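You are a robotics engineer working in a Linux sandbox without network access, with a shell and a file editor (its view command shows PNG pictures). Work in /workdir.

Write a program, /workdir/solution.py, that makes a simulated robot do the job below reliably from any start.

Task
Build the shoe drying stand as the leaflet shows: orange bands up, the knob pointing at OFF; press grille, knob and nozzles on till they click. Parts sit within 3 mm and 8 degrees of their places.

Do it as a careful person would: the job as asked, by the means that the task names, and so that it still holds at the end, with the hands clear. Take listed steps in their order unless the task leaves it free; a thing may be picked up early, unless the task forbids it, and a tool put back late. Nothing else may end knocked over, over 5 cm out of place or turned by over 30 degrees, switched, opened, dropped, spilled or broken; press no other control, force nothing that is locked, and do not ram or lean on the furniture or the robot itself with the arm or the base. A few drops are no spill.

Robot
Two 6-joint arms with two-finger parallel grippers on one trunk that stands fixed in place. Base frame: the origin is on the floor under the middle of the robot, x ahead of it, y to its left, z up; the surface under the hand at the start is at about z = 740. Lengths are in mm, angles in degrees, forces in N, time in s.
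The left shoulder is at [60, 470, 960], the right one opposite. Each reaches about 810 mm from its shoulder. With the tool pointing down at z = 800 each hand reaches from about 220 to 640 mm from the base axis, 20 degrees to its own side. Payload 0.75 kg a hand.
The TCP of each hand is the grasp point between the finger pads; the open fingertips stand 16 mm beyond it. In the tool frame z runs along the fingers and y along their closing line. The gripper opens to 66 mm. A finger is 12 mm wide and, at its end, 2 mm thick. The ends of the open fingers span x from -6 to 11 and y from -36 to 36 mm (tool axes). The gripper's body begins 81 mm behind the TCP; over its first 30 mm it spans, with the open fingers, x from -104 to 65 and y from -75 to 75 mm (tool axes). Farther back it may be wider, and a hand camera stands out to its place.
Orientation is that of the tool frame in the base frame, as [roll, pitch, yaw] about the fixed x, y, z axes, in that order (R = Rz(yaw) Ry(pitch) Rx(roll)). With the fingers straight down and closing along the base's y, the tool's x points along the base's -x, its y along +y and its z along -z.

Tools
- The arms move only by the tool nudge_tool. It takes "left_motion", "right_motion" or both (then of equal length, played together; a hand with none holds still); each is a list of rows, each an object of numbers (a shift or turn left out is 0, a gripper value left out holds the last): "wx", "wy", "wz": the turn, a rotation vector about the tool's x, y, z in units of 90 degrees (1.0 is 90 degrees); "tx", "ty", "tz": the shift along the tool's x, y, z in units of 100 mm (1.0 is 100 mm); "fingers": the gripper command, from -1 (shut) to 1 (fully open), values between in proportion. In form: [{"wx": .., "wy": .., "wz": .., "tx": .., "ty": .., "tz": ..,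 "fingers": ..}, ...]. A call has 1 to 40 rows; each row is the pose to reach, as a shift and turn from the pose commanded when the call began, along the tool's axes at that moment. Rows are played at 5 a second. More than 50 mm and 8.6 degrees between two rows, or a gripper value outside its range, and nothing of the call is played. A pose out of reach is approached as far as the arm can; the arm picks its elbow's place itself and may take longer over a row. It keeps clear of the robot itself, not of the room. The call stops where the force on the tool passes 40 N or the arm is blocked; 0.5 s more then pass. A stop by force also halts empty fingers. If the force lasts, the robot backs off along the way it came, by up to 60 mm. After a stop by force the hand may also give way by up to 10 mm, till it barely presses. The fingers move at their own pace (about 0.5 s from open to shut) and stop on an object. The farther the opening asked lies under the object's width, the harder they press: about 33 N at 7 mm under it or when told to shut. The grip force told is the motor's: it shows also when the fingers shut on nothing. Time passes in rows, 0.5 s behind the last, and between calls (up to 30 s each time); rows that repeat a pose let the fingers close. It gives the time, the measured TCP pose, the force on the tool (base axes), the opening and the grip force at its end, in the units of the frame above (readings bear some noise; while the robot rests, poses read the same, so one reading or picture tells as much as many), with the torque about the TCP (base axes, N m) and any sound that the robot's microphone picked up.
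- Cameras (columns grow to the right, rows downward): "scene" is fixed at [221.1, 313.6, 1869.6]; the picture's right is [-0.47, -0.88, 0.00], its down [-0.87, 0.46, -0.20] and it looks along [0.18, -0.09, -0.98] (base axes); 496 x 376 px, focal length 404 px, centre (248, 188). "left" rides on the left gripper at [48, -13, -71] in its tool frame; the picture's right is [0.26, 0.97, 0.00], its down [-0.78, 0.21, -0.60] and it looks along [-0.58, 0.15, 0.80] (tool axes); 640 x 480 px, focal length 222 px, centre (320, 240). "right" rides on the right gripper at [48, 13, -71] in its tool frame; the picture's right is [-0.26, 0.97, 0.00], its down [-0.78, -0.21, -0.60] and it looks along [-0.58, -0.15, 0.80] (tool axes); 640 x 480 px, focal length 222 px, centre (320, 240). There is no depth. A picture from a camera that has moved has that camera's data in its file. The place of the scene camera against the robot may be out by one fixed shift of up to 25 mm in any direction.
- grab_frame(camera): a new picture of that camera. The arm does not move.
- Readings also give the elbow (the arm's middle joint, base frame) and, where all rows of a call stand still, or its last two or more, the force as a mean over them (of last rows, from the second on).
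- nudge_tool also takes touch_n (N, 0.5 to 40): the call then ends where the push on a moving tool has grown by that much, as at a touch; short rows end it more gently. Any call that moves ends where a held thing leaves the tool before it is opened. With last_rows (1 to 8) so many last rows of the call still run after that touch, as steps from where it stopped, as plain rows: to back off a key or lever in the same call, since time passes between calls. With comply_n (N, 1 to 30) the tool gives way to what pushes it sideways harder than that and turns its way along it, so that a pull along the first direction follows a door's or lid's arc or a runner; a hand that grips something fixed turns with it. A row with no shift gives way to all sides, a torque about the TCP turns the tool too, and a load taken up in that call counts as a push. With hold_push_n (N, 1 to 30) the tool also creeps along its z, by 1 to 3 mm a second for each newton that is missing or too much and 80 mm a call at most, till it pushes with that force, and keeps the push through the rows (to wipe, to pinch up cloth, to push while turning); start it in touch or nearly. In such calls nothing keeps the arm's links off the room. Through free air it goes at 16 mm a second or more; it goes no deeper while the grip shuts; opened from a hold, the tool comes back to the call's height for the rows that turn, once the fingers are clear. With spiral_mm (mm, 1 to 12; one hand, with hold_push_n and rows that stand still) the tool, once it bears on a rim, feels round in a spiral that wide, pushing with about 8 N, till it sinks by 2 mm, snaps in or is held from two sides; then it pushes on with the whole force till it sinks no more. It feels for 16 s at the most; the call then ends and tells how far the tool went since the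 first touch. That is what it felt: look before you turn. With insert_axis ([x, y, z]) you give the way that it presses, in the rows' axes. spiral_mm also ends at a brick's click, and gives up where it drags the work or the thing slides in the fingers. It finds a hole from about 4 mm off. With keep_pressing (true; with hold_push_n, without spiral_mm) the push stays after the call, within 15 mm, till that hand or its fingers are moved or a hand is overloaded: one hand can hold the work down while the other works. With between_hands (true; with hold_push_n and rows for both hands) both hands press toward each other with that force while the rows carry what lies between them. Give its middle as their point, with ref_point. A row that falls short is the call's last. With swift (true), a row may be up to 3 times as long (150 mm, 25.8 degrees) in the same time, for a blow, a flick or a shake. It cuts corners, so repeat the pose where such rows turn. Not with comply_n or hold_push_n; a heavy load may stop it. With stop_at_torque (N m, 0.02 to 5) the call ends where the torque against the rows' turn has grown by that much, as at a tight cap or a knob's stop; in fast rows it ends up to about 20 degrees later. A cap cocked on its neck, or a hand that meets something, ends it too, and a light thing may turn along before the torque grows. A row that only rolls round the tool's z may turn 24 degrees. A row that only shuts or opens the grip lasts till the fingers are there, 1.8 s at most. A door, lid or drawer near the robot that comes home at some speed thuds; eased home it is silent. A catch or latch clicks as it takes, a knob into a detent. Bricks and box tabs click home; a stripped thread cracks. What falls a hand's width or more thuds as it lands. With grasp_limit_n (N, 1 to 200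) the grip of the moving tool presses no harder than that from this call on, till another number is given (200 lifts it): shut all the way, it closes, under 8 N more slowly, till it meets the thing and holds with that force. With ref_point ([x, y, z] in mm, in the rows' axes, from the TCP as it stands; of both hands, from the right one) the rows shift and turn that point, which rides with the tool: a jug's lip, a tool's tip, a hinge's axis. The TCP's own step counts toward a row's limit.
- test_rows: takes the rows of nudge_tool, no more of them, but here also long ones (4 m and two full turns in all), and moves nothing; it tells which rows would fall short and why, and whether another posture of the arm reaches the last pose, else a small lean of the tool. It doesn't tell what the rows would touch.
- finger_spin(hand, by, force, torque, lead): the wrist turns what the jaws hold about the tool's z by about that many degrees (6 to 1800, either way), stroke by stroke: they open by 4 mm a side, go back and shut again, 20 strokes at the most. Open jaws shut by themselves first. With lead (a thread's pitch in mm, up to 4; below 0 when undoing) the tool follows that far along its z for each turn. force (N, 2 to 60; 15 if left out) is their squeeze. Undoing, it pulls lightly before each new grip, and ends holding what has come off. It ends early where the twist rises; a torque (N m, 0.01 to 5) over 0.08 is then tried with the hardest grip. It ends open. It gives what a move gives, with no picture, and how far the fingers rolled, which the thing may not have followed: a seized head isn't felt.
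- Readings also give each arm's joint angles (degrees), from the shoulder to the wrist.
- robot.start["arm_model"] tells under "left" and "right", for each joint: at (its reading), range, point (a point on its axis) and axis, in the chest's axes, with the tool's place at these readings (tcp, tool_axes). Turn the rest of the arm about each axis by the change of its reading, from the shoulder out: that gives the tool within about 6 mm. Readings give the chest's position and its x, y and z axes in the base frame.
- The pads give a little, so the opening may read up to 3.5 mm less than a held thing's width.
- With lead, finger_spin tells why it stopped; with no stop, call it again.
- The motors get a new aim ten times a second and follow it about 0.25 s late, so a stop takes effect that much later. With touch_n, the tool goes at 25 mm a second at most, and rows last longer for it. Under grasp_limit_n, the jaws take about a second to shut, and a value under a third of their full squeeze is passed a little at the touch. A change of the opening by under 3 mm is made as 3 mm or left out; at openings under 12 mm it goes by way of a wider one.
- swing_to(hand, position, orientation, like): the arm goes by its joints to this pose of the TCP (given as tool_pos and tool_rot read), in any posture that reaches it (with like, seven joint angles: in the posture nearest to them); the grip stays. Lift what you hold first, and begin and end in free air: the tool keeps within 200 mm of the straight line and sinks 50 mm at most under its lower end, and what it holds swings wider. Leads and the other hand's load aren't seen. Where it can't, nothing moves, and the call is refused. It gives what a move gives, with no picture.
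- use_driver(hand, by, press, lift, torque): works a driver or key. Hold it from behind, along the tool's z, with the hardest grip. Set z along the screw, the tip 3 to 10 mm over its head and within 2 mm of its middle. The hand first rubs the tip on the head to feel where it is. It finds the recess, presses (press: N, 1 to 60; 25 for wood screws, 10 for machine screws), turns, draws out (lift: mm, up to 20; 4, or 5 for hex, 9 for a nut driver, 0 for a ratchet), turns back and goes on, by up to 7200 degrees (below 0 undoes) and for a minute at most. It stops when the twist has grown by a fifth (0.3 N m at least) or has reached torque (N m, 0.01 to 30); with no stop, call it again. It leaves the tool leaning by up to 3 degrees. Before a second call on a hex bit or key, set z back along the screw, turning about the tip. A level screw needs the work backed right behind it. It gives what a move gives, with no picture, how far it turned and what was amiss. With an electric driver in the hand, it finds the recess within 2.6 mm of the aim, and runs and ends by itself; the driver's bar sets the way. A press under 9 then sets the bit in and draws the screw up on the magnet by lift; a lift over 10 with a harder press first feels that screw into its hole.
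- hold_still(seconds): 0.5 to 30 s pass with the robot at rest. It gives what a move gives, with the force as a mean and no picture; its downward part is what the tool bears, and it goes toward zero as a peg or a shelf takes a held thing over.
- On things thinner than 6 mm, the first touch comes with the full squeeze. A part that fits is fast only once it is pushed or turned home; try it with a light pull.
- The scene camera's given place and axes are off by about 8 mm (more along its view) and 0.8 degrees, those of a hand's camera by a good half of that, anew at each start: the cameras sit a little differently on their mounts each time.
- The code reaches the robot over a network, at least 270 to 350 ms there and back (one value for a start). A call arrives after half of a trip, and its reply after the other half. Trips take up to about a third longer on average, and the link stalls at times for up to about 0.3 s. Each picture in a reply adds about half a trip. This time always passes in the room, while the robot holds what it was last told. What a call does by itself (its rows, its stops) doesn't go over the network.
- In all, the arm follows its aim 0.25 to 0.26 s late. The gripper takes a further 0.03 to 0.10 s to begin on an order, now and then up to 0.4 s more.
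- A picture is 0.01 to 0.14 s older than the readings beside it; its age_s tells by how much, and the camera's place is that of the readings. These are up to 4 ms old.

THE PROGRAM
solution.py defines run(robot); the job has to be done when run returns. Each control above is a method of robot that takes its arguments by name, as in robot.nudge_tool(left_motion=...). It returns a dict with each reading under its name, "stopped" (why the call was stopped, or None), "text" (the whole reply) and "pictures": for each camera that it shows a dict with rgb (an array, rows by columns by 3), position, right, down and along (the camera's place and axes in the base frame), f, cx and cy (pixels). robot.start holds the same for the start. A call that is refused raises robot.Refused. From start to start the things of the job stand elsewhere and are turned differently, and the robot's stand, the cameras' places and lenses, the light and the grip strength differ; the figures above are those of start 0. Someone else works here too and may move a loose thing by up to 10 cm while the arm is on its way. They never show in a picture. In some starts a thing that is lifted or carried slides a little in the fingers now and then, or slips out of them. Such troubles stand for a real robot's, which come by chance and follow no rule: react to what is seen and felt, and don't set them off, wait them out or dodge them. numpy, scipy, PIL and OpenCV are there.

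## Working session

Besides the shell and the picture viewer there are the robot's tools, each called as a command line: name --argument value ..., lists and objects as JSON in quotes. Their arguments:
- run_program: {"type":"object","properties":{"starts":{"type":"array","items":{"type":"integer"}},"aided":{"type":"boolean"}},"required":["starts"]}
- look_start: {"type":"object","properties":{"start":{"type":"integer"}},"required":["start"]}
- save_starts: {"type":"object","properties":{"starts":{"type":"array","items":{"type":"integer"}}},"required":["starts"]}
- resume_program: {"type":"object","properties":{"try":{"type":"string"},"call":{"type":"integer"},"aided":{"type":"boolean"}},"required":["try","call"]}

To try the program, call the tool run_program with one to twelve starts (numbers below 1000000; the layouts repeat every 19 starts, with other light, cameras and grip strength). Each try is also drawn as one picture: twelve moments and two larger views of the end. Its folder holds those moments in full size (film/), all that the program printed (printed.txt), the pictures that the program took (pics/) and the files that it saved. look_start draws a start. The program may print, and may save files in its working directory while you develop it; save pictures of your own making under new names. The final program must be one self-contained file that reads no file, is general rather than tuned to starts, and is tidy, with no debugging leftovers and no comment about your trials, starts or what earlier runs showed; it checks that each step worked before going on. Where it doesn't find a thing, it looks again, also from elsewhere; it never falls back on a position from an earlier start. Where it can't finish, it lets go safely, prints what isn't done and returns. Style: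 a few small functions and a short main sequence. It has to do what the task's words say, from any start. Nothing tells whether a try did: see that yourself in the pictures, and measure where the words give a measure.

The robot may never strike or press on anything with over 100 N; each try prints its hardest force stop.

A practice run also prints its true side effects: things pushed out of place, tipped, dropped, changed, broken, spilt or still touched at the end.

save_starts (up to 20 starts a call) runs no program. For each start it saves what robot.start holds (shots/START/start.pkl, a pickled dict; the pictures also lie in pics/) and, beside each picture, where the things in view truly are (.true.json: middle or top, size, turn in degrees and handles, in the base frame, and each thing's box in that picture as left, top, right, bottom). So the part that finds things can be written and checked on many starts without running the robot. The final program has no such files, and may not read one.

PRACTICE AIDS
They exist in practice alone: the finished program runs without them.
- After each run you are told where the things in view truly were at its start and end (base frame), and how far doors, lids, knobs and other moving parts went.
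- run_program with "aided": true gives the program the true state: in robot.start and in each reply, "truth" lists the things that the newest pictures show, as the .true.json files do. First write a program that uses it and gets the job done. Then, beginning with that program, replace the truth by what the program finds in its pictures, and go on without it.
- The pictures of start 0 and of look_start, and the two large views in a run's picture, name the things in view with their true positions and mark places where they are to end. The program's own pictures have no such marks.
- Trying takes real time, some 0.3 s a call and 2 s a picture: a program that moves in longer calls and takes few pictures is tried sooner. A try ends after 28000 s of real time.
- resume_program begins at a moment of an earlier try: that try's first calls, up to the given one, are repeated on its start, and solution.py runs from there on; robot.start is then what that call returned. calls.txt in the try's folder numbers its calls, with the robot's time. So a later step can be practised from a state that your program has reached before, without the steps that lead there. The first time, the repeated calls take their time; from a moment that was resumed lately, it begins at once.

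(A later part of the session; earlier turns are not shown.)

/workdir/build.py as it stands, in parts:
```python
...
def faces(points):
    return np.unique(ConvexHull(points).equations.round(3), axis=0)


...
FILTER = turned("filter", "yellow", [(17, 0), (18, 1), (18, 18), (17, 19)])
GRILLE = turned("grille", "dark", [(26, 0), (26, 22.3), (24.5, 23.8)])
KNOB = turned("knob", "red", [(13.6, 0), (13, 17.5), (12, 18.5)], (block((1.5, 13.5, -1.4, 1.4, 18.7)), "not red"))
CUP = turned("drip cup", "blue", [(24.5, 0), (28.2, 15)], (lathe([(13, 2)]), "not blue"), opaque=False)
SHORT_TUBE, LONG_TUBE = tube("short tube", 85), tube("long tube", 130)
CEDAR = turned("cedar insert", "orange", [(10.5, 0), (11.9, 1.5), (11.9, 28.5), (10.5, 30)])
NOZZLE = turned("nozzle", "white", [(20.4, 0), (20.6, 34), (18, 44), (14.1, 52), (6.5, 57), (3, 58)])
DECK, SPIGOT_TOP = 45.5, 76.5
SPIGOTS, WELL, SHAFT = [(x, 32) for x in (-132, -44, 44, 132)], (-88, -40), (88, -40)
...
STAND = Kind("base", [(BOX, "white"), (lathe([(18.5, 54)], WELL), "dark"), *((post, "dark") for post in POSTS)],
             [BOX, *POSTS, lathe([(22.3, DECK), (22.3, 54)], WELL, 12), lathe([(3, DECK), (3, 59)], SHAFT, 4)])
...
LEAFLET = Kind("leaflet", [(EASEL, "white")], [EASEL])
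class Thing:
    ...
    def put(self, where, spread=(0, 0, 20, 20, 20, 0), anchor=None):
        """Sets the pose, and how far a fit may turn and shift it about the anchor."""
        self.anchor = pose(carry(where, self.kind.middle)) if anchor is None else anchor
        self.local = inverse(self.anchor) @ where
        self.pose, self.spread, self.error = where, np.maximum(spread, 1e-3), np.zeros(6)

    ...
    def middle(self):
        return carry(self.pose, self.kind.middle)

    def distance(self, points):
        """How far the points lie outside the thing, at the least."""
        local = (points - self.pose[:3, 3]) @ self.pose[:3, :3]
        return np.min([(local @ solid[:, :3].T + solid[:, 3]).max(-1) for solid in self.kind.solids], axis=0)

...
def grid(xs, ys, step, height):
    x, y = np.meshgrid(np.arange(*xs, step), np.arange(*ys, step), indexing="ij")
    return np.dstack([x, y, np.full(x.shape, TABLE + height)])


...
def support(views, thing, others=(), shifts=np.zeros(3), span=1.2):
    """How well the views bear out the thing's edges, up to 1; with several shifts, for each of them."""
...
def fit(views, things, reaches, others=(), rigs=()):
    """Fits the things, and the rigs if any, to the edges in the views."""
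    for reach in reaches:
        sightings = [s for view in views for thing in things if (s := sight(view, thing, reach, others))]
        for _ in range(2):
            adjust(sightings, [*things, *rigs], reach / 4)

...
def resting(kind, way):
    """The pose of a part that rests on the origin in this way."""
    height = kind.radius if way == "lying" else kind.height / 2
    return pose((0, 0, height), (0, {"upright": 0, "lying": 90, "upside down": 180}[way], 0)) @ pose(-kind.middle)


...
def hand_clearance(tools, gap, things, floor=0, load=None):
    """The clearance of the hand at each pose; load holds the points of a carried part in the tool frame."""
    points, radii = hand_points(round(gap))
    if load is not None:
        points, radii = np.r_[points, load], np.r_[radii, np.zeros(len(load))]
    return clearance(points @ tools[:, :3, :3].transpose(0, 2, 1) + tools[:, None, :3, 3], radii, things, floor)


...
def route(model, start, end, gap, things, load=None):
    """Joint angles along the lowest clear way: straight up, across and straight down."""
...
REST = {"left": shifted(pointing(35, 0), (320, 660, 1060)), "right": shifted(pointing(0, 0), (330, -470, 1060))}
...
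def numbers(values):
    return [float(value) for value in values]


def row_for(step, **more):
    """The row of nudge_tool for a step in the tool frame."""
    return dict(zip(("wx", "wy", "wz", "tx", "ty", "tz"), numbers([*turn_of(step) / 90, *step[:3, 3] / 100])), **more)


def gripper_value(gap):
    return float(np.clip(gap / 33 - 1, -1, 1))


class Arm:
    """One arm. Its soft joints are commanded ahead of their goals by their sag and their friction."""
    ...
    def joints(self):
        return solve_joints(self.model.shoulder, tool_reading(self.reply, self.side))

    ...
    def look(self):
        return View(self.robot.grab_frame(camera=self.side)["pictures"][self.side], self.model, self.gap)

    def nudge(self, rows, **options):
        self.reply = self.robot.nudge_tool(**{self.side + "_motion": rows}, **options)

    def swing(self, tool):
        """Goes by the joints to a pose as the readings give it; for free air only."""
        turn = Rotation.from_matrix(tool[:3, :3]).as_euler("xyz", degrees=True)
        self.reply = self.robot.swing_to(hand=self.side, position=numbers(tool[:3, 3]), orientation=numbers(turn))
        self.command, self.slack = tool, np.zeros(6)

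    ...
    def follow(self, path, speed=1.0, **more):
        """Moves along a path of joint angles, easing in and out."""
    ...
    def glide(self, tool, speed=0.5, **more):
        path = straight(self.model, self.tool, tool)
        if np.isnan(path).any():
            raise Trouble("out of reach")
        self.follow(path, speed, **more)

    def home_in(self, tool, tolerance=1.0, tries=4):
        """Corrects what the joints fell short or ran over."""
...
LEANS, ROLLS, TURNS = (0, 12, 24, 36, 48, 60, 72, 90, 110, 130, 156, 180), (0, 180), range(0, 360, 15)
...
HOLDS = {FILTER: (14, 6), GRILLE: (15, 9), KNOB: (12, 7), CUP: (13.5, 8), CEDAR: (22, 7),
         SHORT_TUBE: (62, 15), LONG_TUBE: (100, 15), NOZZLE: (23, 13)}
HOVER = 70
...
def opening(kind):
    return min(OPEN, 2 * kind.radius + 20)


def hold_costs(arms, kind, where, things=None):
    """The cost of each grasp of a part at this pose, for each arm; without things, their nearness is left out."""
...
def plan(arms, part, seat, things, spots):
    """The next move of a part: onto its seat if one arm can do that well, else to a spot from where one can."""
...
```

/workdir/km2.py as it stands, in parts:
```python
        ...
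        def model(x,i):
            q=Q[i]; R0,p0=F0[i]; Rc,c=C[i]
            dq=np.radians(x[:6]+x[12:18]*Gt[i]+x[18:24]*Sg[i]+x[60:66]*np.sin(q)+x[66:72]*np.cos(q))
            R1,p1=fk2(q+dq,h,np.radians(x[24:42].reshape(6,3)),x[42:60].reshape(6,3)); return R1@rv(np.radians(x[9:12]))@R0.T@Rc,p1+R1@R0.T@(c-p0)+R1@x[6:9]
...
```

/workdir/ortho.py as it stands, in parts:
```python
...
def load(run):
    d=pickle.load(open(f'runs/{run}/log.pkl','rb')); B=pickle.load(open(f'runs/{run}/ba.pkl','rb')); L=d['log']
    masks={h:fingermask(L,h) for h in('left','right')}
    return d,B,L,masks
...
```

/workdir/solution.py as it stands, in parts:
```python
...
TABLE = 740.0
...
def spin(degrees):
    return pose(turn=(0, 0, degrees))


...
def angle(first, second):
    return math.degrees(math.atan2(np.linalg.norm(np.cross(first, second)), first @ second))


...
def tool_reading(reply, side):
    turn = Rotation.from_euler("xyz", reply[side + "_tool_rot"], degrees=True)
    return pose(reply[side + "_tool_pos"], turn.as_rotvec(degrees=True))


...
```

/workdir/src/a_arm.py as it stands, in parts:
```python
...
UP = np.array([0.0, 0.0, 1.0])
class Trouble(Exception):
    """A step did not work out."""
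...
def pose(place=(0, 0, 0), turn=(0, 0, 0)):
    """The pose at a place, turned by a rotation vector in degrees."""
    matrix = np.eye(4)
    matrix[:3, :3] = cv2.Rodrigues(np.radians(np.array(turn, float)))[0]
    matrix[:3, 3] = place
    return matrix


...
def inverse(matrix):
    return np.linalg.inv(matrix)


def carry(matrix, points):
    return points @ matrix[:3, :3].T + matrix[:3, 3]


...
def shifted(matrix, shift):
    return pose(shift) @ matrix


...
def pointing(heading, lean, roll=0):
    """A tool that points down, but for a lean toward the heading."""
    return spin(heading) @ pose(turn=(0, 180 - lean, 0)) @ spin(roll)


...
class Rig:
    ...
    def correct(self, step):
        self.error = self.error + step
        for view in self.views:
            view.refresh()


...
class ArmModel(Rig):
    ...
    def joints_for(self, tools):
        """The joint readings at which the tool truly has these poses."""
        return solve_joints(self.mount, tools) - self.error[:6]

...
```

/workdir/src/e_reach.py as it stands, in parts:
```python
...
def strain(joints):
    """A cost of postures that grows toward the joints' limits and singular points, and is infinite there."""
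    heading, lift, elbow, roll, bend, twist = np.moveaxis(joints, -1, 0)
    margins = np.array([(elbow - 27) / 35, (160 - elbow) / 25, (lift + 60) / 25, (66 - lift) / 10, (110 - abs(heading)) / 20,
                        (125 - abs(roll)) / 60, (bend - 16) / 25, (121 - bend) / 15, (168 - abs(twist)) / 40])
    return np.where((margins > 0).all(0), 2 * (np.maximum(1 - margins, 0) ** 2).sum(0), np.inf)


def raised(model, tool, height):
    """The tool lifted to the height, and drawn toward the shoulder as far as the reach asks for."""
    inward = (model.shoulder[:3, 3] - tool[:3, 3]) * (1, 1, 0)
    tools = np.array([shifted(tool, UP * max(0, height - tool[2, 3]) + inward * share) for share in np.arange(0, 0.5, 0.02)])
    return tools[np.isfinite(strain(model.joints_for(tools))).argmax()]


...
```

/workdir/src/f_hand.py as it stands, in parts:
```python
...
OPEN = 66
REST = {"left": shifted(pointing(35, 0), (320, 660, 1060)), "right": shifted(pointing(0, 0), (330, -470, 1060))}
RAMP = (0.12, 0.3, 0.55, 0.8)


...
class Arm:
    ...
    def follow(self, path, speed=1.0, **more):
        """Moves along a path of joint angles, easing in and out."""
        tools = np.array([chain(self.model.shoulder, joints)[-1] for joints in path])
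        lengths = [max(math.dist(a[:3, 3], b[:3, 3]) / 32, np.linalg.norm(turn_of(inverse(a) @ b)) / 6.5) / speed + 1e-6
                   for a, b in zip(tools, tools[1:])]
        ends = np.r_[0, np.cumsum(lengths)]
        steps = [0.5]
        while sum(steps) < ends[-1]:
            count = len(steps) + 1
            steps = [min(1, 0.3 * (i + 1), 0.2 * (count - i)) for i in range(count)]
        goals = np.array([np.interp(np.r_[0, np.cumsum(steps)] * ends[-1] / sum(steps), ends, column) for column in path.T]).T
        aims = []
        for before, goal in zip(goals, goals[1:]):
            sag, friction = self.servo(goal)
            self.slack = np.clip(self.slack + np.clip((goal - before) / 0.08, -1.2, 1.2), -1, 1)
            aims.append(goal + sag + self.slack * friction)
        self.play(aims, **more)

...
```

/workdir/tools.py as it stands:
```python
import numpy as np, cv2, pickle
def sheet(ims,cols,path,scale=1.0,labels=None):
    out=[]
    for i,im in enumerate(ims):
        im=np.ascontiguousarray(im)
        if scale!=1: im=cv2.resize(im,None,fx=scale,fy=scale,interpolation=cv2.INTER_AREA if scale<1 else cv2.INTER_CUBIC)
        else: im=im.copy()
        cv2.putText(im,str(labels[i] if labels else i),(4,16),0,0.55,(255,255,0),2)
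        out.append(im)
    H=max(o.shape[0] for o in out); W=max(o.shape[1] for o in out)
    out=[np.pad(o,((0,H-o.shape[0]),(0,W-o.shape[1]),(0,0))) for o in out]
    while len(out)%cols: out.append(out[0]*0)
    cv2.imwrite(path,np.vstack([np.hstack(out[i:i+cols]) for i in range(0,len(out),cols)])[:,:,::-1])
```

```bash
cd /workdir; cat >> lib.py <<'EOF'
ALLK={k.name:k for k in (CUP,CEDAR,FILTER,KNOB,GRILLE,SHORT_TUBE,LONG_TUBE,NOZZLE,STAND,LEAFLET)}
class FakeRobot:
    def __init__(self,k): self.start=pickle.load(open(f'/workdir/shots/{k}/start.pkl','rb'))
def world(k):
    w=pickle.load(open(f'/workdir/worlds/{k}.pkl','rb')); r=FakeRobot(k); arms=[Arm(r,h) for h in('left','right')]
    for a in arms: a.model.correct(w['cal'][a.side])
    return arms,[Thing(ALLK[n],P) for n,P in w['things']]
EOF
cat > t8.py <<'EOF'
from lib import *
from scipy.optimize import linear_sum_assignment
for k in map(int,sys.argv[1:]):
    arms,T=world(k); stand=[t for t in T if t.kind is STAND][0]; t0=time.time()
    hull=faces(np.array([t.middle[:2] for t in T if t.kind is not LEAFLET]))
    G=grid((300,640),(-330,700),40,0).reshape(-1,3); spots=G[(G[:,:2]@hull[:,:2].T+hull[:,2]).max(1)<0]
    S=lambda xy,z,yaw=0: stand.pose@pose((*xy,z),(0,0,yaw))
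    tops=[DECK+2+h for h in(85,85,130,130)]
    steps=[(FILTER,[S(WELL,DECK)]),(GRILLE,[S(WELL,DECK)]),(KNOB,[S(SHAFT,DECK,-90)]),(CUP,[S(p,DECK) for p in SPIGOTS]),(SHORT_TUBE,[S(p,DECK+2) for p in SPIGOTS[:2]]),(LONG_TUBE,[S(p,DECK+2) for p in SPIGOTS[2:]]),
      (CEDAR,[S(p,z-10) for p,z in zip(SPIGOTS,tops)]),(NOZZLE,[S(p,z-20) for p,z in zip(SPIGOTS,tops)])]
    out=[]; n=0
    for kind,seats in steps:
        parts=[t for t in T if t.kind is kind]
        I,J=linear_sum_assignment([[math.dist(s[:2,3],p.middle[:2])**2 for p in parts] for s in seats]); o=kind.name[:3]+':'
        for i,j in zip(I,J):
            part=parts[j]; others=[t for t in T if t is not part]
            for rep in range(3):
                try:
                    m,cost,pick,drop=plan(arms,part,shifted(seats[i],UP*8),others,spots); n+=1
                    o+=' %s%d%s(%.1f)'%(m.arm.side[0],LEANS[pick[1]],'' if m.final else '>',cost)
                    a=part.pose@m.pick; b=m.goal@m.pick
                    route(m.arm.model,REST[m.arm.side],shifted(a,UP*HOVER),66,T)
                    route(m.arm.model,a,shifted(b,UP*45),2*kind.radius,others,carry(inverse(m.pick),kind.corners))
                except Trouble as e: o+=' !!'+str(e); break
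                part.put(m.goal)
                if m.final: break
            part.put(seats[i] if kind is not CEDAR else shifted(seats[i],-40*UP))
        out.append(o)
    print(k,n,'%.0fs'%(time.time()-t0),' | '.join(out),flush=True)
EOF
(python t8.py 0 1 2 3 4 5 6 7 8 9 > o1.txt 2>&1 &  python t8.py 10 11 12 13 14 15 16 17 18 > o2.txt 2>&1; wait); cat o1.txt o2.txt
```

```text
0 20 4s fil: l24(3.6) | gri: l0(0.3) | kno: l0(0.2) | dri: l12(0.3) l12(0.3) l0(0.1) l24(0.9) | sho: l0(0.0) l0(0.0) | lon: l12(0.1) l36(0.7) | ced: l0(0.1) l12(0.3) l12(0.3) r36>(3.1) l12(0.5) | noz: l48(0.9) l48(1.5) l72(2.1) r72(2.2)
1 21 9s fil: l0(1.1) | gri: l0(0.3) | kno: r12>(2.5) l12(0.6) | dri: l12(0.3) l12(0.3) r12>(2.6) l24(0.9) r36(2.2) | sho: l0(0.0) !!no grasp leads there | lon: l24(0.5) l48(1.1) | ced: l0(0.3) l12(0.5) l36(1.2) r48(2.0) | noz: l72(1.3) l48(1.6) r90>(2.4) l48(0.9) r60(1.1)
2 22 12s fil: l0(1.1) | gri: l0(0.3) | kno: l24(2.9) | dri: l12(0.3) l12(0.4) l0(2.1) l36(2.0) | sho: l24(0.3) l0(0.0) | lon: l12(0.1) l24(0.3) | ced: l0(0.2) l0(0.2) r12>(2.2) l12(0.6) r48(2.7) | noz: l60(1.0) l48(1.0) r48>(3.7) l48(0.9) r90>(2.4) l48(0.9)
3 21 10s fil: l0(1.1) | gri: l12(0.4) | kno: l24(1.6) | dri: l12(0.3) l0(0.2) l12(0.4) r24>(2.8) l24(0.8) | sho: l24(0.4) l48(4.0) | lon: l24(0.3) l36(0.7) | ced: l12(0.3) l24(0.8) l24(0.8) r0>(2.7) l36(1.2) | noz: l72(1.6) l48(1.3) l90>(2.4) l48(0.9) !!no grasp leads there
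4 23 7s fil: l24(1.6) | gri: l24(0.8) | kno: l12(0.7) | dri: r12>(2.1) l12(0.4) l0(0.3) l0(0.2) l0(0.1) | sho: l36(1.9) l12(0.1) | lon: r12>(1.6) l12(0.1) l12(0.2) | ced: l24(0.7) r36>(2.8) l12(0.4) l12(0.4) l12(0.4) | noz: r72(2.2) l90>(2.8) l36(1.2) l60(1.2) l48(1.6)
5 21 6s fil: l0(1.1) | gri: l0(0.3) | kno: l0(0.3) | dri: r36(1.3) l12(0.4) l0(0.1) l0(0.1) | sho: r36(1.1) l0(0.1) | lon: r12>(1.6) l0(0.0) l0(0.0) | ced: r48(1.5) l0(0.1) l0(0.2) l12(0.3) | noz: r110>(5.6) l48(0.9) l36(1.8) l72(1.2) l48(1.2)
6 22 9s fil: l12(1.2) | gri: l12(0.4) | kno: l0(0.2) | dri: l0(0.1) l12(0.3) l0(0.1) l36(1.3) | sho: l36(0.6) r48>(5.1) l0(0.0) | lon: l60(4.2) l12(0.1) | ced: l0(0.1) l0(0.1) l12(0.3) l48(3.3) | noz: l72(1.5) l36(0.9) r48>(5.5) l48(0.9) r90>(2.4) l48(0.9)
7 23 12s fil: l12(1.9) | gri: l24(2.6) | kno: l12(0.5) | dri: l0(0.1) l0(0.1) l24(0.7) r0>(2.1) l12(0.5) | sho: l12(0.2) l48(2.8) | lon: l12(0.1) r24>(2.0) l24(0.3) | ced: l0(0.3) l12(0.3) r48>(5.1) l12(0.5) r12>(2.4) l24(0.8) | noz: l72(1.3) !!no grasp leads there l90>(2.6) l60(1.1) r60(2.3)
8 24 9s fil: l36(2.8) | gri: l12(0.4) | kno: l24(1.0) | dri: l12(0.3) l12(0.5) r36>(3.9) l24(1.0) r0>(4.1) l36(2.6) | sho: l12(0.1) l12(0.3) | lon: l36(0.6) r0>(3.2) l60(1.7) | ced: l12(0.4) l24(0.7) l36(1.3) l48(2.1) | noz: l72(1.4) l72(1.5) r90>(4.5) l48(0.9) r110>(2.9) l60(1.3)
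9 21 14s fil: l12(1.2) | gri: l24(0.7) | kno: !!no grasp leads there | dri: l0(0.1) l0(0.3) r36>(4.1) l12(0.5) r0>(2.2) l24(0.7) | sho: l0(0.0) l0(0.0) | lon: l24(0.3) r0>(2.0) l24(0.5) | ced: l12(0.3) l12(0.3) l24(0.7) r12>(3.0) l24(1.2) | noz: l48(1.0) !!no grasp leads there l60(1.0) l72(1.3)
10 18 17s fil: l12(1.3) | gri: l36(2.0) | kno: l0(0.2) | dri: l12(0.4) l0(0.1) l0(0.1) l12(0.3) | sho: !!no grasp leads there l36(0.9) | lon: l36(0.7) l12(0.1) | ced: l24(1.2) !!no grasp leads there l24(0.7) l0(0.1) | noz: r90>(2.4) l48(0.9) r60>(3.9) l36(1.0) !!no grasp leads there l48(0.9)
11 24 10s fil: r36>(3.9) l0(1.1) | gri: l12(0.4) | kno: l24(1.5) | dri: l0(0.2) l0(0.1) l12(0.3) r0>(1.9) l12(0.4) | sho: l24(0.3) r0>(1.6) l12(0.1) | lon: l12(0.1) l12(0.1) | ced: l0(0.2) l0(0.2) l12(0.4) l12(0.7) | noz: l72(1.1) l110>(2.6) l36(0.9) l72(1.6) r110>(2.9) l72(1.2)
12 17 15s fil: !!no grasp leads there | gri: !!no grasp leads there | kno: !!no grasp leads there | dri: l0(0.2) l12(0.5) !!no grasp leads there r36(3.1) | sho: l12(0.1) r24>(2.0) l24(0.3) | lon: l36(0.6) r48(1.5) | ced: l12(0.5) l24(0.8) l36(1.5) r48(2.2) | noz: l48(0.9) l130>(4.6) l60(1.0) r90>(2.5) l60(1.0) !!no grasp leads there
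13 23 12s fil: l0(1.1) | gri: l12(0.4) | kno: l0>(2.8) l36(1.3) | dri: l12(0.3) l12(0.5) r0>(2.7) l36(1.2) r24>(6.8) l48(4.8) | sho: l0(0.0) r0>(1.8) l24(0.3) | lon: l36(0.7) l60(2.9) | ced: l0(0.3) l36(1.3) l48(3.1) r60(4.5) | noz: l90(2.5) l48(0.9) l90(2.7) r72(2.3)
14 22 8s fil: l36(2.1) | gri: l36(1.1) | kno: l0>(2.6) l24(1.1) | dri: r24(1.0) r24>(4.4) l12(0.4) l12(0.4) l12(0.3) | sho: l24(0.3) l12(0.2) | lon: l24(0.3) l12(0.1) | ced: l24(0.8) l24(0.7) l24(0.7) l24(0.7) | noz: r48(0.9) r72>(2.7) l36(1.1) l72(1.8) l72(2.0)
15 24 11s fil: l0(1.1) | gri: l0(0.3) | kno: l12(4.3) | dri: l0(0.1) l12(0.3) l12(0.5) r0>(2.4) l24(0.9) | sho: l0(0.1) r24>(2.0) l12(0.1) | lon: l24(0.3) l36(0.9) | ced: l0(0.2) l12(0.4) l24(0.8) r0>(2.7) l36(1.2) | noz: l48(0.9) l130>(7.3) l48(1.0) r90>(2.4) l48(0.9) r72(1.7)
16 20 8s fil: l0(1.2) | gri: l24(0.6) | kno: l24(0.9) | dri: l24(1.3) l12(0.4) r0>(2.5) l24(1.0) r36(1.1) | sho: l12(0.1) l48(1.9) | lon: l36(0.6) r36(0.7) | ced: l12(0.4) l24(0.7) l36(1.3) r36(1.7) | noz: l48(0.9) !!no grasp leads there r72(2.0) r130>(3.2) r48(1.0)
17 21 6s fil: l0(1.1) | gri: l12(1.6) | kno: l12(0.4) | dri: l12(0.3) l0(0.3) l24(0.7) r0>(2.6) l36(1.1) | sho: l12(0.2) l48(3.5) | lon: l24(0.3) r48(1.5) | ced: l0(0.2) l12(0.4) l24(0.9) l36(1.4) | noz: l48(0.9) l72(2.1) r90>(6.2) l48(0.9) r60(1.3)
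Traceback (most recent call last):
  File "/workdir/t8.py", line 22, in <module>
    route(m.arm.model,REST[m.arm.side],shifted(a,UP*HOVER),66,T)
    ~~~~~^^^^^^^^^^^^^^^^^^^^^^^^^^^^^^^^^^^^^^^^^^^^^^^^^^^^^^^
  File "/workdir/build.py", line 652, in route
    path = np.r_[rise, np.linspace(rise[-1], fall[0], 3 + int(abs(fall[0] - rise[-1]).max() / 2))[1:-1], fall]
                                                          ~~~^^^^^^^^^^^^^^^^^^^^^^^^^^^^^^^^^^^
ValueError: cannot convert float NaN to integer
```

```bash
cd /workdir; python - <<'EOF'
s=open('t8.py').read()
s=s.replace("except Trouble as e: o+=' !!'+str(e); break","""except Trouble as e:
                    o+=' !!'; print('  ',k,kind.name,e,part.middle[:2],'yaw',np.degrees(np.arctan2(part.pose[1,2],part.pose[0,2])).round(),'pick',hold_costs(arms,kind,part.pose).min((1,2,3)),hold_costs(arms,kind,part.pose,others).min((1,2,3)),'seat',seats[i][:2,3],hold_costs(arms,kind,shifted(seats[i],UP*8),others).min((1,2,3)),len(spots),'near',sorted((round(float(t.distance(carry(part.pose,kind.corners)).min())),t.kind.name) for t in others)[:2]); break""")
s=s.replace("    print(k,n,","    if '-v' in os.environ.get('V',''): print(k,n,")
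open('t8.py','w').write(s)
s=open('src/e_reach.py').read()
s=s.replace("""        path = np.r_[rise, np.linspace(rise[-1], fall[0], 3 + int(abs(fall[0] - rise[-1]).max() / 2))[1:-1], fall]
        if np.isnan(path).any():
            continue
""","""        if np.isnan(np.r_[rise, fall]).any():
            continue
        path = np.r_[rise, np.linspace(rise[-1], fall[0], 3 + int(abs(fall[0] - rise[-1]).max() / 2))[1:-1], fall]
""")
open('src/e_reach.py','w').write(s)
EOF
(python t8.py 1 3 7 9 18 > o1.txt 2>&1 &  python t8.py 10 12 16 > o2.txt 2>&1; wait); cat o1.txt o2.txt
```

```text
   1 short tube no grasp leads there [674.  64.] yaw 0.0 pick [inf inf] [inf inf] seat [556.23 184.55] [0.05  inf] 149 near [(38, 'leaflet'), (57, 'base')]
   3 nozzle no grasp leads there [649.44  47.04] yaw 5.0 pick [9.45  inf] [inf inf] seat [595. 143.] [0.31  inf] 145 near [(37, 'base'), (61, 'drip cup')]
   7 nozzle no grasp leads there [625. 377.] yaw -93.0 pick [0.23  inf] [inf inf] seat [535.26 276.26] [0.01  inf] 164 near [(21, 'base'), (45, 'drip cup')]
   9 knob no grasp leads there [607.64  22.76] yaw -113.0 pick [3.19  inf] [inf inf] seat [473. 137.] [0.14 3.74] 165 near [(20, 'base'), (60, 'drip cup')]
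   9 nozzle no grasp leads there [642. 247.] yaw -71.0 pick [0.46  inf] [inf inf] seat [545. 269.] [0.05  inf] 165 near [(25, 'base'), (47, 'drip cup')]
   10 short tube no grasp leads there [668. -33.] yaw -0.0 pick [inf inf] [inf inf] seat [508.62 132.29] [0.03 3.86] 158 near [(97, 'base'), (111, 'leaflet')]
   10 cedar insert no grasp leads there [671. 120.] yaw 0.0 pick [1.84  inf] [inf inf] seat [516.29 219.96] [0.14  inf] 158 near [(44, 'base'), (61, 'grille')]
   10 nozzle no grasp leads there [692. 280.] yaw -129.0 pick [3.02  inf] [inf inf] seat [523.96 307.62] [0.01  inf] 158 near [(38, 'base'), (50, 'leaflet')]
   12 filter no grasp leads there [585. -97.] yaw 0.0 pick [ inf 0.17] [inf inf] seat [501.02 208.34] [1.13  inf] 113 near [(24, 'long tube'), (34, 'nozzle')]
   12 grille no grasp leads there [705.13 209.18] yaw -30.0 pick [2.61  inf] [inf inf] seat [501.02 208.34] [0.32  inf] 113 near [(47, 'knob'), (50, 'leaflet')]
   12 knob no grasp leads there [684.62 125.55] yaw 157.0 pick [3.81  inf] [inf inf] seat [519.42  33.3 ] [0.72 1.05] 113 near [(46, 'base'), (78, 'leaflet')]
   12 drip cup no grasp leads there [ 421. -176.] yaw 0.0 pick [inf  0.] [inf  0.] seat [586.42  84.59] [0.69  inf] 113 near [(60, 'nozzle'), (88, 'base')]
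   12 nozzle no grasp leads there [ 676.46 -125.55] yaw -64.0 pick [  inf 13.03] [inf inf] seat [595.62  -2.93] [1.32 0.99] 113 near [(58, 'base'), (85, 'leaflet')]
   16 nozzle no grasp leads there [686. 190.] yaw -170.0 pick [3.56  inf] [inf inf] seat [553.52 156.86] [0.15  inf] 145 near [(51, 'leaflet'), (59, 'base')]
```

```bash
cd /workdir; python -c "
import pickle
s=pickle.load(open('shots/0/start.pkl','rb'))
for j in s['arm_model']['left'].items(): print(j)
"; cat > t9.py <<'EOF'
from lib import *
for k in range(19):
    arms,T=world(k)
    for part in T:
        if part.kind in(STAND,LEAFLET): continue
        others=[t for t in T if t is not part]; fixed=[t for t in others if t.kind in(STAND,LEAFLET)]
        if hold_costs(arms,part.kind,part.pose,others).min()<3: continue
        kind=part.kind; H=kind.height
        holds=[HOLDS[kind],(H-4,5)] if kind is not NOZZLE else [(23,13),(12,6),(30,6)]
        idx=[(h,d,l,r,t) for h,d in holds for l in range(0,181 if kind is NOZZLE else 91,3) for r in(0,180) for t in (range(-30,31,10) if kind is NOZZLE else range(0,360,5))]
        G=np.array([shifted(pointing(t,l,r),UP*h)@pose((-1.5,0,d-16)) for h,d,l,r,t in idx]); tools=part.pose@G
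        o=''
        for a in arms:
            q=a.model.joints_for(tools); ok=(q[:,1]<70)&(q[:,2]>20)&(abs(q[:,3])<130)&(q[:,4]>6)&(q[:,4]<124)&(tools[:,2,2]<.1)
            if not ok.any(): continue
            for name,obs in(('all',others),('fixed',fixed)):
                room=hand_clearance(tools[ok],opening(kind),obs,3); i=np.argmax(np.minimum(room,6)-q[ok,1]*.01)
                o+=' %s/%s room %.0f %s q%s'%(a.side[0],name,room[i],np.array(idx)[ok][i].astype(int).tolist(),q[ok][i][[1,3,4]].round().astype(int).tolist())
                if room[i]>4: break
        print(k,kind.name,part.middle[:2].round(),o,flush=True)
EOF
python t9.py
```

```text
('at', [39.39, 2.33, 0.0, 91.93, 0.11, 86.62, 39.26])
('range', [[-175.0, 175.0], [-104.0, 70.0], [0.0, 0.0], [2.0, 178.0], [-175.0, 175.0], [-105.0, 126.0], [-175.0, 175.0]])
('point', [[60.0, 470.0, -48.0], [60.0, 470.0, 0.0], [60.0, 470.0, 0.0], [115.4, 424.5, 297.3], [269.5, 298.0, 282.5], [346.6, 234.7, 275.1], [345.3, 235.5, 170.3]])
('axis', [[0.0, 0.0, -1.0], [0.6346, 0.7729, 0.0], [0.0, 0.0, 0.0], [0.6346, 0.7729, 0.0], [-0.7707, 0.6328, 0.0742], [0.6345, 0.773, -0.0018], [0.013, -0.0083, 0.9999]])
('slides', [False, False, False, False, False, False, False])
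('tcp', [344.1, 236.3, 75.3])
('tool_axes', [[-0.9999, 0.0012, 0.0122], [0.0013, 1.0, 0.0083], [-0.0122, 0.0083, -0.9999]])
1 short tube [674.  64.]  l/all room 9 [81, 5, 57, 0, 275] q[59, -30, 9]
3 short tube [704. 162.]  l/all room 11 [81, 5, 54, 0, 210] q[53, 5, 6]
3 nozzle [649.  47.]  l/all room 4 [12, 6, 135, 0, -10] q[70, 43, 40] l/fixed room 4 [12, 6, 135, 0, -10] q[70, 43, 40]
4 cedar insert [563. -33.]  l/all room 7 [26, 5, 51, 0, 140] q[60, 26, 6] r/all room 7 [22, 7, 30, 180, 215] q[60, -7, 39]
5 nozzle [ 612. -146.]  r/all room 7 [12, 6, 111, 180, 10] q[64, -19, 61]
6 short tube [624. -15.]  l/all room 26 [81, 5, 60, 180, 240] q[62, 11, 7] r/all room 40 [81, 5, 63, 0, 325] q[56, 125, 6]
6 long tube [793. 565.]  l/all room 20 [126, 5, 63, 0, 180] q[55, 45, 6]
7 cedar insert [639. -69.]  r/all room -3 [22, 7, 36, 0, 230] q[69, -20, 41] r/fixed room 8 [26, 5, 51, 180, 245] q[60, -11, 7]
7 nozzle [625. 377.]  l/all room 2 [12, 6, 123, 180, 0] q[61, -35, 74] l/fixed room 2 [12, 6, 135, 180, 0] q[66, -45, 79]
9 nozzle [642. 247.]  l/all room 6 [30, 6, 120, 180, -10] q[68, -34, 70]
9 knob [608.  23.]  l/all room -4 [14, 5, 33, 180, 50] q[69, -2, 42] l/fixed room -4 [14, 5, 33, 180, 50] q[69, -2, 42] r/all room 7 [14, 5, 57, 0, 130] q[68, -29, 7]
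10 short tube [668. -33.]  r/all room 39 [81, 5, 60, 180, 190] q[62, 2, 7]
10 cedar insert [671. 120.]  l/all room 7 [26, 5, 33, 180, 330] q[63, 4, 35]
10 nozzle [692. 280.]  l/all room 6 [12, 6, 84, 0, 20] q[62, -6, 49]
12 filter [585. -97.]  r/all room -3 [15, 5, 30, 180, 50] q[69, -29, 66] r/fixed room 10 [15, 5, 42, 180, 110] q[50, 4, 6]
12 knob [685. 126.]  l/all room -10 [14, 5, 39, 0, 0] q[68, 0, 33] l/fixed room -10 [14, 5, 39, 0, 0] q[68, 0, 33]
12 grille [705. 209.]  l/all room 7 [19, 5, 42, 0, 305] q[65, -37, 36]
12 nozzle [ 676. -126.] 
15 nozzle [746. 608.]  l/all room 8 [12, 6, 138, 0, 10] q[60, -61, 24]
15 knob [651. 254.]  l/all room 6 [14, 5, 24, 180, 95] q[54, 8, 39]
16 nozzle [686. 190.]  l/all room 6 [30, 6, 60, 180, 10] q[67, 18, 46]
17 nozzle [554. -79.]  l/all room -11 [30, 6, 24, 180, -20] q[70, 127, 18] l/fixed room -11 [30, 6, 24, 180, -20] q[70, 127, 18] r/all room 6 [30, 6, 84, 0, -20] q[57, -4, 49]
```

```bash
cd /workdir; python - <<'EOF'
s=open('src/e_reach.py').read()
a=s.index('    margins = np.array'); b=s.index('\n\ndef raised')
s=s[:a]+'''    margins = np.array([(elbow - 24) / 35, (160 - elbow) / 25, (lift + 60) / 25, (70 - lift) / 14, (110 - abs(heading)) / 20,
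                        (130 - abs(roll)) / 60, (bend - 7) / 30, (122 - bend) / 15, (168 - abs(twist)) / 40])
    return np.where((margins > 0).all(0), 3 * (np.maximum(1 - margins, 0) ** 2).sum(0), np.inf)
'''+s[b:]
open('src/e_reach.py','w').write(s)
s=open('src/f_hand.py').read()
s=s.replace("""        ends = np.r_[0, np.cumsum(lengths)]""","""        ends = np.r_[0, np.cumsum(np.maximum(lengths, abs(np.diff(path, axis=0)).max(1) / 9))]""").replace("RAMP = (0.12, 0.3, 0.55, 0.8)\n","")
open('src/f_hand.py','w').write(s)
EOF
cat > src/g_plan.py <<'EOF'

# ---------------------------------------------------------------- planning a move

LEANS, ROLLS, TURNS = (0, 12, 21, *range(27, 66, 6), *range(72, 145, 9), 160, 180), (0, 180), range(0, 360, 10)
# Where the pads take a part: how high on it, how far the fingertips reach past that point, and at what cost.
HOLDS = {FILTER: ((14, 6, 0), (16, 4, 1.5)), GRILLE: ((15, 9, 0), (19, 5, 1.5)), KNOB: ((12, 7, 0), (15, 4, 1.5)),
         CUP: ((13.5, 8, 0), (14, 4, 1.5)), CEDAR: ((22, 7, 0), (26, 4, 1.5)), SHORT_TUBE: ((62, 15, 0), (78, 7, 1.5)),
         LONG_TUBE: ((100, 15, 0), (122, 7, 1.5)), NOZZLE: ((23, 13, 0), (30, 5, 1.5), (12, 5, 2))}
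HOVER = 70


@lru_cache
def grasps(kind):
    """Tool poses in the part's frame, by hold, lean, roll and turn about the part's axis."""
    return np.array([[[[shifted(pointing(turn, lean, roll), UP * height) @ pose((-1.5, 0, depth - 16)) for turn in TURNS]
                       for roll in ROLLS] for lean in LEANS] for height, depth, _ in HOLDS[kind]])


def opening(kind):
    return min(OPEN, 2 * kind.radius + 16)


def hold_costs(arms, kind, where, things=None):
    """The cost of each grasp of a part at this pose, for each arm; without things, their nearness is left out."""
    tools = where @ grasps(kind)
    usable = (tools[..., 2, 2] < 0.05) & (abs(tools[..., 2, 1]) < 0.7)
    costs = np.full((len(arms), *usable.shape), np.inf)
    for cost, arm in zip(costs, arms):
        low, high = (strain(arm.model.joints_for(pose(UP * lift) @ tools[usable])) for lift in (0, HOVER))
        cost[usable] = np.maximum(low, 0.7 * high)
    costs += 1.5 * (1 + tools[..., 2, 2]) + 15 * tools[..., 2, 1] ** 2 + np.array(HOLDS[kind])[:, 2, None, None, None]
    if things is not None:
        usable = np.isfinite(costs).any(0)
        room = hand_clearance(tools[usable], opening(kind), things, 10)
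        costs[:, usable] += np.where(room > 1, 6 * np.maximum(1 - room / 14, 0) ** 2, np.inf)
    return costs


def best_carry(kind, picks, drops):
    """The cheapest pair of grasps that hold the part alike: its cost, and the index of each."""
    costs = picks + (drops if kind is KNOB else drops.min(-1, keepdims=True))
    pick = np.unravel_index(costs.argmin(), costs.shape)
    return costs[pick], pick, pick if kind is KNOB else (*pick[:-1], drops[pick[:-1]].argmin())


class Move(NamedTuple):
    arm: Arm
    grasp: np.ndarray
    goal: np.ndarray
    final: bool


def plan(arms, part, seat, things, spots):
    """The next move of a part: onto its seat if one arm can do that well, else to a spot from where one can."""
    kind = part.kind
    picks, seats = hold_costs(arms, kind, part.pose, things), hold_costs(arms, kind, seat, things)
    options = [(*best_carry(kind, picks, seats), seat)]

    def by_way_of(where, obstacles):
        stops = hold_costs(arms, kind, where, obstacles)
        cost, pick, drop = best_carry(kind, picks, stops)
        return cost + best_carry(kind, stops, seats)[0] + 1.5, pick, drop, where

    if options[0][0] > picks.min() + seats.min() + 2:
        shoulders = np.array([arms[costs.reshape(2, -1).min(1).argmin()].model.shoulder[:3, 3] for costs in (picks, seats)])
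        room = np.min([thing.distance(spots + 20 * UP) for thing in things], axis=0) - kind.size
        merit = np.minimum(room, 60) - np.maximum(np.linalg.norm(spots[:, None] - shoulders, axis=2).max(1), 520) / 2
        ways = ["lying"] if kind is NOZZLE else ["upright"] if part.pose[2, 2] > 0.9 else ["upright", "lying"]
        stops = [pose(spots[i], (0, 0, yaw)) @ resting(kind, way) for i in np.argsort(-merit + 1000 * (room < 12))[:14]
                 if room[i] >= 12 for way in ways for yaw in (range(0, 360, 30) if way == "lying" or kind is KNOB else [0])]
        for hope, *_, where in sorted((by_way_of(where, None) for where in stops), key=lambda option: option[0])[:40]:
            if hope > min(option[0] for option in options) - 0.4:
                break
            options.append(by_way_of(where, things))
    cost, pick, drop, where = min(options, key=lambda option: option[0])
    if not np.isfinite(cost):
        raise Trouble("no grasp leads there")
    grasp = grasps(kind)[pick[1:]]
    return Move(arms[pick[0]], grasp, where @ grasps(kind)[drop[1:]] @ inverse(grasp), where is seat), cost, pick, drop
EOF
sed -i 's/LEANS\[pick\[1\]\]/LEANS[pick[2]]/; s/m\.pick/m.grasp/g; s/min((1,2,3))/min((1,2,3,4))/g; s/grid((300,640),(-330,700),40,0)/grid((300,640),(-330,700),30,0)/; s/<0\]$/<25]/' t8.py
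(V=-v python t8.py 0 1 2 3 4 5 6 7 8 9 > o1.txt 2>&1 &  V=-v python t8.py 10 11 12 13 14 15 16 17 18 > o2.txt 2>&1; wait); cat o1.txt o2.txt | sed -E 's/ [lr][0-9]+>?\([0-3]\.[0-9]\)//g; s/\| [a-z]+: \|/|/g'
```

```text
0 20 11s fil: l27(4.3) | kno: | sho: | ced: | noz:
1 21 10s fil: | kno: | sho: l51(5.6) | ced: | noz:
2 22 14s fil: | kno: | sho: | ced: | noz:
3 22 12s fil: | kno: | sho: | ced: | noz: l135>(14.8)
4 23 12s fil: | kno: | sho: | ced: | noz:
5 21 16s fil: | kno: | sho: | ced: | noz: r117>(5.7)
6 22 15s fil: | kno: | sho: r45>(4.3) | ced: | noz: r51>(4.6)
7 23 14s fil: | kno: | sho: | ced: r45>(4.2) | noz: l108>(9.6)
8 25 11s fil: | kno: | sho: | ced: | noz:
9 24 16s fil: | kno: r51>(10.4) | sho: | ced: | noz: l117>(9.7)
10 22 12s fil: | kno: | sho: r57>(7.9) | ced: l33(8.1) | noz: l90>(9.7)
11 24 15s fil: | kno: | sho: | ced: | noz:
   12 filter no grasp leads there [585. -97.] yaw 0.0 pick [ inf 0.17] [inf inf] seat [501.02 208.34] [1.29  inf] 240 near [(24, 'long tube'), (34, 'nozzle')]
   12 knob no grasp leads there [684.62 125.55] yaw 157.0 pick [2.9 inf] [inf inf] seat [519.42  33.3 ] [0.58 0.82] 240 near [(46, 'base'), (78, 'leaflet')]
12 20 12s fil: !! | gri: l39(5.9) | kno: !! | dri: r0>(6.3) l39(4.8) | lon: | noz: r72(14.4)
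13 24 12s fil: | kno: | dri: r21>(5.4) | lon: | ced: r0>(4.3) | noz:
14 22 13s fil: | kno: | sho: | ced: | noz:
15 24 14s fil: | kno: l21(4.5) | sho: | ced: | noz: l135>(5.2)
16 21 10s fil: | kno: | sho: | ced: | noz: l63(9.2)
17 20 10s fil: | kno: | sho: | ced: | noz: r90>(5.6)
18 21 7s fil: | kno: | sho: | ced: | noz:
```

```bash
cd /workdir
mkdir -p dev; cat > dev/head.py <<'EOF'

import pickle, glob, time
np.set_printoptions(linewidth=200, suppress=True, precision=2)
ALLK={k.name:k for k in (CUP,CEDAR,FILTER,KNOB,GRILLE,SHORT_TUBE,LONG_TUBE,NOZZLE,STAND,LEAFLET)}
class Recorder:
    def __init__(self, robot):
        self.robot, self.start, self.Refused, self.n = robot, robot.start, robot.Refused, 0
        self.f = open('rec.pkl', 'wb'); pickle.dump(robot.start, self.f)
    def __getattr__(self, name):
        def call(**kw):
            r = getattr(self.robot, name)(**kw); self.n += 1
            pickle.dump((name, kw, r), self.f); self.f.flush()
            return r
        return call
def load_world(robot):
    for f in glob.glob('/workdir/worlds/*.pkl'):
        w = pickle.load(open(f, 'rb'))
        if np.allclose(w['key'], robot.start['left_tool_pos'], atol=0.3): return w
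def extra(reply):
    return ' | '.join(l for l in reply['text'].split('\n') if not l.startswith(('left_', 'right_', 'chest', 't:')))
EOF
cat > mk.sh <<'EOF'
cd /workdir; cat src/*.py dev/head.py "$1" > solution.py; python -m py_compile solution.py
EOF
cat > dev/e1.py <<'EOF'
def run(robot):
    robot = Recorder(robot); w = load_world(robot); arms = [Arm(robot, h) for h in ('left', 'right')]
    for a in arms: a.model.correct(w['cal'][a.side])
    T = [Thing(ALLK[n], P) for n, P in w['things']]; stand = [t for t in T if t.kind is STAND][0]
    for a in arms[::-1]: a.swing(REST[a.side])
    spots = grid((300, 600), (-200, 500), 30, 0).reshape(-1, 3)
    S = lambda xy, z, yaw=0: stand.pose @ pose((*xy, z), (0, 0, yaw))
    def err(arm, tool): return (inverse(spin(arm.joints[0])) @ (arm.tool - tool))[:3, 3], arm.joints - arm.model.joints_for(tool)
    def say(tag, arm, tool=None):
        r = arm.reply; print(robot.n, 't%.0f' % r['t'], tag, *(err(arm, tool) if tool is not None else ()), 'F', r[arm.side + '_wrist_force'], 'gap', arm.gap, r[arm.side + '_finger_force'], extra(r), flush=True)
    def home(arm, tool, tag):
        say(tag, arm, tool)
        for i in range(3):
            n = robot.n; arm.home_in(tool, 0.8, 1)
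            if robot.n > n: say('  home', arm, tool)
    jobs = [(FILTER, WELL, DECK, 54, 0, 6), (GRILLE, WELL, DECK, 54, 0, 25), (KNOB, SHAFT, DECK, 59, -90, 25), (CUP, SPIGOTS[0], DECK, SPIGOT_TOP, 0, 5),
            (SHORT_TUBE, SPIGOTS[0], DECK + 2, SPIGOT_TOP, 0, 8), (CEDAR, SPIGOTS[0], DECK + 77, DECK + 87, 0, 5), (NOZZLE, SPIGOTS[0], DECK + 67, DECK + 87, 0, 25)]
    for kind, xy, z, entry, yaw, force in jobs:
        seat = S(xy, z, yaw); part = min((t for t in T if t.kind is kind), key=lambda t: math.dist(t.middle[:2], (300, 470)))
        others = [t for t in T if t is not part]
        m, cost, pick, drop = plan(arms, part, shifted(seat, UP * 8), others, spots); arm = m.arm
        print('=====', kind.name, arm.side, cost, pick, drop, m.final)
        tool = part.pose @ m.grasp
        arm.follow(route(arm.model, arm.tool, shifted(tool, UP * HOVER), OPEN, T), fingers=gripper_value(opening(kind))); say('hover', arm, shifted(tool, UP * HOVER))
        v = arm.look(); before = part.middle; part.put(part.pose); s0 = support([v], part, T); fit([v], [part], (6, 4, 2), T); print('refit', part.middle - before, s0, support([v], part, T))
        tool = shifted(tool, part.middle - before) if kind not in (KNOB, NOZZLE) else part.pose @ m.grasp
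        arm.glide(shifted(tool, UP * 25)); home(arm, shifted(tool, UP * 25), 'low')
        arm.glide(tool, 0.3); home(arm, tool, 'at part')
        arm.nudge([dict(fingers=-1)]); say('closed', arm, tool)
        grip = inverse(tool) @ (part.pose if kind in (KNOB, NOZZLE) else tool @ inverse(m.grasp))
        goal = shifted(m.goal, UP * (TABLE + entry - m.goal[2, 3]))
        above = shifted(goal, UP * 25) @ m.grasp
        arm.follow(route(arm.model, arm.tool, above, arm.gap, others, carry(grip, kind.corners))); say('above', arm, above)
        mate = stand if kind not in (CEDAR, NOZZLE) else tube_
        for lift in (4, 3):
            v = arm.look(); part.put(arm.tool @ grip, (1.5, 8, 1.5 if kind is not KNOB else 5, 4, 1.5, 4), arm.tool); fit([v], [part], (12, 8, 5, 3, 2), T)
            grip = inverse(arm.tool) @ part.pose; print('in hand', part.error, support([v], part, T))
            before = mate.pose; mate.put(mate.pose, (0, 0, 1, 3, 3, 0) if mate is stand else (1, 1, 0, 3, 3, 1)); fit([v], [mate], (5, 3, 2), T); print('mate', mate.error, support([v], mate, T))
            goal = shifted(goal, (mate.pose @ inverse(before) @ goal)[:3, 3] - goal[:3, 3])
            tool = shifted(goal, UP * lift) @ inverse(grip)
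            if lift == 4: arm.glide(tool, 0.3)
            home(arm, tool, 'entry')
        down = numbers(-arm.command[2, :3])
        arm.nudge([dict(tz=0)] * 3, hold_push_n=force, spiral_mm=5, insert_axis=down); say('pressed', arm, tool)
        print('part now', (inverse(stand.pose) @ arm.tool @ grip)[:3, 3], 'tilt', angle((arm.tool @ grip)[:3, 2], UP))
        v = arm.look(); part.put(arm.tool @ grip, (1.5, 8, 1.5, 4, 1.5, 6), arm.tool); fit([v], [part], (8, 5, 3, 2), T); print('in hand', part.error, support([v], part, T), (inverse(stand.pose) @ part.pose)[:3, 3])
        arm.nudge([dict(fingers=gripper_value(opening(kind)))]); say('opened', arm, tool)
        t0 = arm.tool
        arm.nudge([row_for(pose(-np.array(down) * d)) for d in (8, 20, 35, 50, 60)]); say('up', arm, shifted(t0, UP * 60))
        v = arm.look(); part.put(part.pose, (2, 2, 5, 3, 3, 5)); fit([v], [part], (8, 5, 3, 2), T); print('placed', support([v], part, T), (inverse(stand.pose) @ part.pose)[:3, 3], angle(part.pose[:3, 2], UP))
        arm.swing(shifted(tool_reading(arm.reply, arm.side), UP * 15)); say('swung', arm)
        if kind is SHORT_TUBE: tube_ = part
    arm.swing(REST[arm.side])
EOF
bash mk.sh dev/e1.py
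```

```text
(no output)
```

run_program --starts '[0]'

```text
start 0: the program ran to its end; ended at 338 s after 144 calls; force stops 0; side effects: none; picture: runs/009_start0/film.png
truly, at the start (base frame, mm): drying stand base middle [464.0, 271.0, 778.0], turned -91.0 degrees; drip cup middle [362.0, 513.0, 747.0], turned -163.0 degrees; short air tube middle [328.0, 55.0, 782.0], turned -122.0 degrees; cedar insert middle [317.0, 586.0, 755.0], turned -146.0 degrees; drip cup middle [264.0, -45.0, 747.0], turned 151.0 degrees; short air tube middle [461.0, 715.0, 782.0], turned -129.0 degrees; cedar insert middle [577.0, 652.0, 755.0], turned -171.0 degrees; drip cup middle [266.0, 684.0, 747.0], turned -121.0 degrees; long air tube middle [427.0, -91.0, 805.0], turned 32.0 degrees; cedar insert middle [331.0, 346.0, 755.0], turned 2.0 degrees; drip cup middle [274.0, -132.0, 747.0], turned 106.0 degrees; long air tube middle [297.0, 418.0, 805.0], turned -107.0 degrees; cedar insert middle [608.0, -75.0, 755.0], turned 172.0 degrees; air filter middle [600.0, 80.0, 749.0], turned -178.0 degrees; air nozzle middle [342.0, 739.0, 761.0], turned 91.0 degrees; air nozzle middle [481.0, 612.0, 761.0], turned 152.0 degrees
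truly, at the end (base frame, mm): drying stand base middle [464.0, 271.0, 778.0], turned -91.0 degrees; drip cup middle [497.0, 402.0, 793.0], turned 120.0 degrees; short air tube middle [328.0, 55.0, 782.0], turned -122.0 degrees; drip cup middle [264.0, -45.0, 747.0], turned 151.0 degrees; short air tube middle [497.0, 403.0, 832.0], turned -102.0 degrees; cedar insert middle [577.0, 652.0, 755.0], turned -171.0 degrees; drip cup middle [266.0, 684.0, 747.0], turned -121.0 degrees; long air tube middle [427.0, -91.0, 805.0], turned 32.0 degrees; cedar insert middle [331.0, 346.0, 755.0], turned 2.0 degrees; drip cup middle [274.0, -132.0, 747.0], turned 106.0 degrees; long air tube middle [297.0, 418.0, 805.0], turned -107.0 degrees; cedar insert middle [608.0, -75.0, 755.0], turned 172.0 degrees; air filter middle [425.0, 360.0, 795.0], turned 141.0 degrees; air nozzle middle [342.0, 739.0, 761.0], turned 91.0 degrees; air nozzle middle [504.0, 392.0, 898.0], turned 122.0 degrees; air nozzle middle [609.0, 202.0, 761.0], turned 154.0 degrees
] F [-4.1, -1.8, 4.0] gap 57.4 0.1 left joints allow a turn about the tool's z of: [40.0, -300.0]
130 t300   home [-0.08 -0.06 -1.05] [-0.06  0.14 -0.05  0.05 -0.13  0.35] F [-4.2, -2.8, 3.1] gap 57.4 0.0 left joints allow a turn about the tool's z of: [40.0, -300.0]
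131 t302 closed [-0.73 -1.34 -1.39] [-0.09  0.3  -0.22  0.42  0.31  0.25] F [-4.5, -2.8, 2.8] gap 37.9 33.0 left joints allow a turn about the tool's z of: [40.0, -300.0]
132 t310 above [-1.18 -0.25 -0.83] [-0.05 -0.01  0.04  0.44  0.08  0.03] F [0.2, 0.8, 3.4] gap 37.9 32.3 left joints allow a turn about the tool's z of: [240.0, -100.0]
in hand [ 0.16 -0.41 -0.33  0.02  0.01 -0.64] 0.5775533412658062
mate [-0.08 -0.06 -0.    0.8  -0.96  0.  ] 0.0
134 t313 entry [-0.52  0.62 -0.84] [-0.05 -0.06 -0.06  0.75 -0.22 -0.38] F [0.9, 1.0, 2.2] gap 37.9 32.8 left joints allow a turn about the tool's z of: [230.0, -110.0]
135 t314   home [-0.13 -0.17 -0.21] [-0.01 -0.    0.19 -0.51 -0.08  0.26] F [1.0, -0.3, 1.1] gap 37.9 33.1 left joints allow a turn about the tool's z of: [230.0, -110.0]
in hand [-0.01 -0.28  0.01  0.79 -0.31 -0.5 ] 0.5521750418993893
mate [-0.13  0.02  0.   -0.27 -1.6   0.01] -0.21807219872107872
136 t314 entry [0.62 1.37 1.72] [ 0.16 -0.23 -0.17  0.53  0.05 -0.78] F [1.0, -0.3, 1.1] gap 37.9 33.1 left joints allow a turn about the tool's z of: [230.0, -110.0]
137 t316   home [ 0.13  0.19 -0.12] [ 0.13  0.16 -0.16  0.14  0.35 -0.54] F [-1.6, -0.5, 2.3] gap 37.9 32.9 left joints allow a turn about the tool's z of: [230.0, -110.0]
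138 t330 pressed [  8.1   -5.36 -10.26] [ 0.23  3.71 -0.88 -5.84  1.94  5.65] F [-1.2, -0.6, 2.2] gap 37.9 33.1 left joints allow a turn about the tool's z of: [230.0, -120.0] | the left tool went since the first touch: [7.1, -4.2, -10.4] | stopped in row 3 (left hand): it sank and bears again, or is held from two sides; the commanded pose is now the measured one
part now [-124.29   41.82  125.44] tilt 3.235774749385363
in hand [ 0.08  0.64 -0.2  -0.85 -0.14  0.06] 0.02642100053675035 [-124.5    41.77  124.76]
140 t332 opened [  7.28  -5.28 -11.3 ] [ 0.22  3.75 -0.9  -5.34  1.93  5.31] F [-1.1, -0.4, -0.4] gap 57.0 0.2 left joints allow a turn about the tool's z of: [230.0, -120.0]
141 t334 up [-4.62 -0.66 -8.43] [0.19 0.94 0.39 0.25 0.97 0.33] F [0.1, -0.1, -4.9] gap 57.0 0.0 left joints allow a turn about the tool's z of: [240.0, -100.0]
placed 0.10859089871247608 [-126.08   43.2   119.19] 3.9726610934667415
143 t336 swung F [1.3, 0.1, -5.3] gap 57.0 0.0
```

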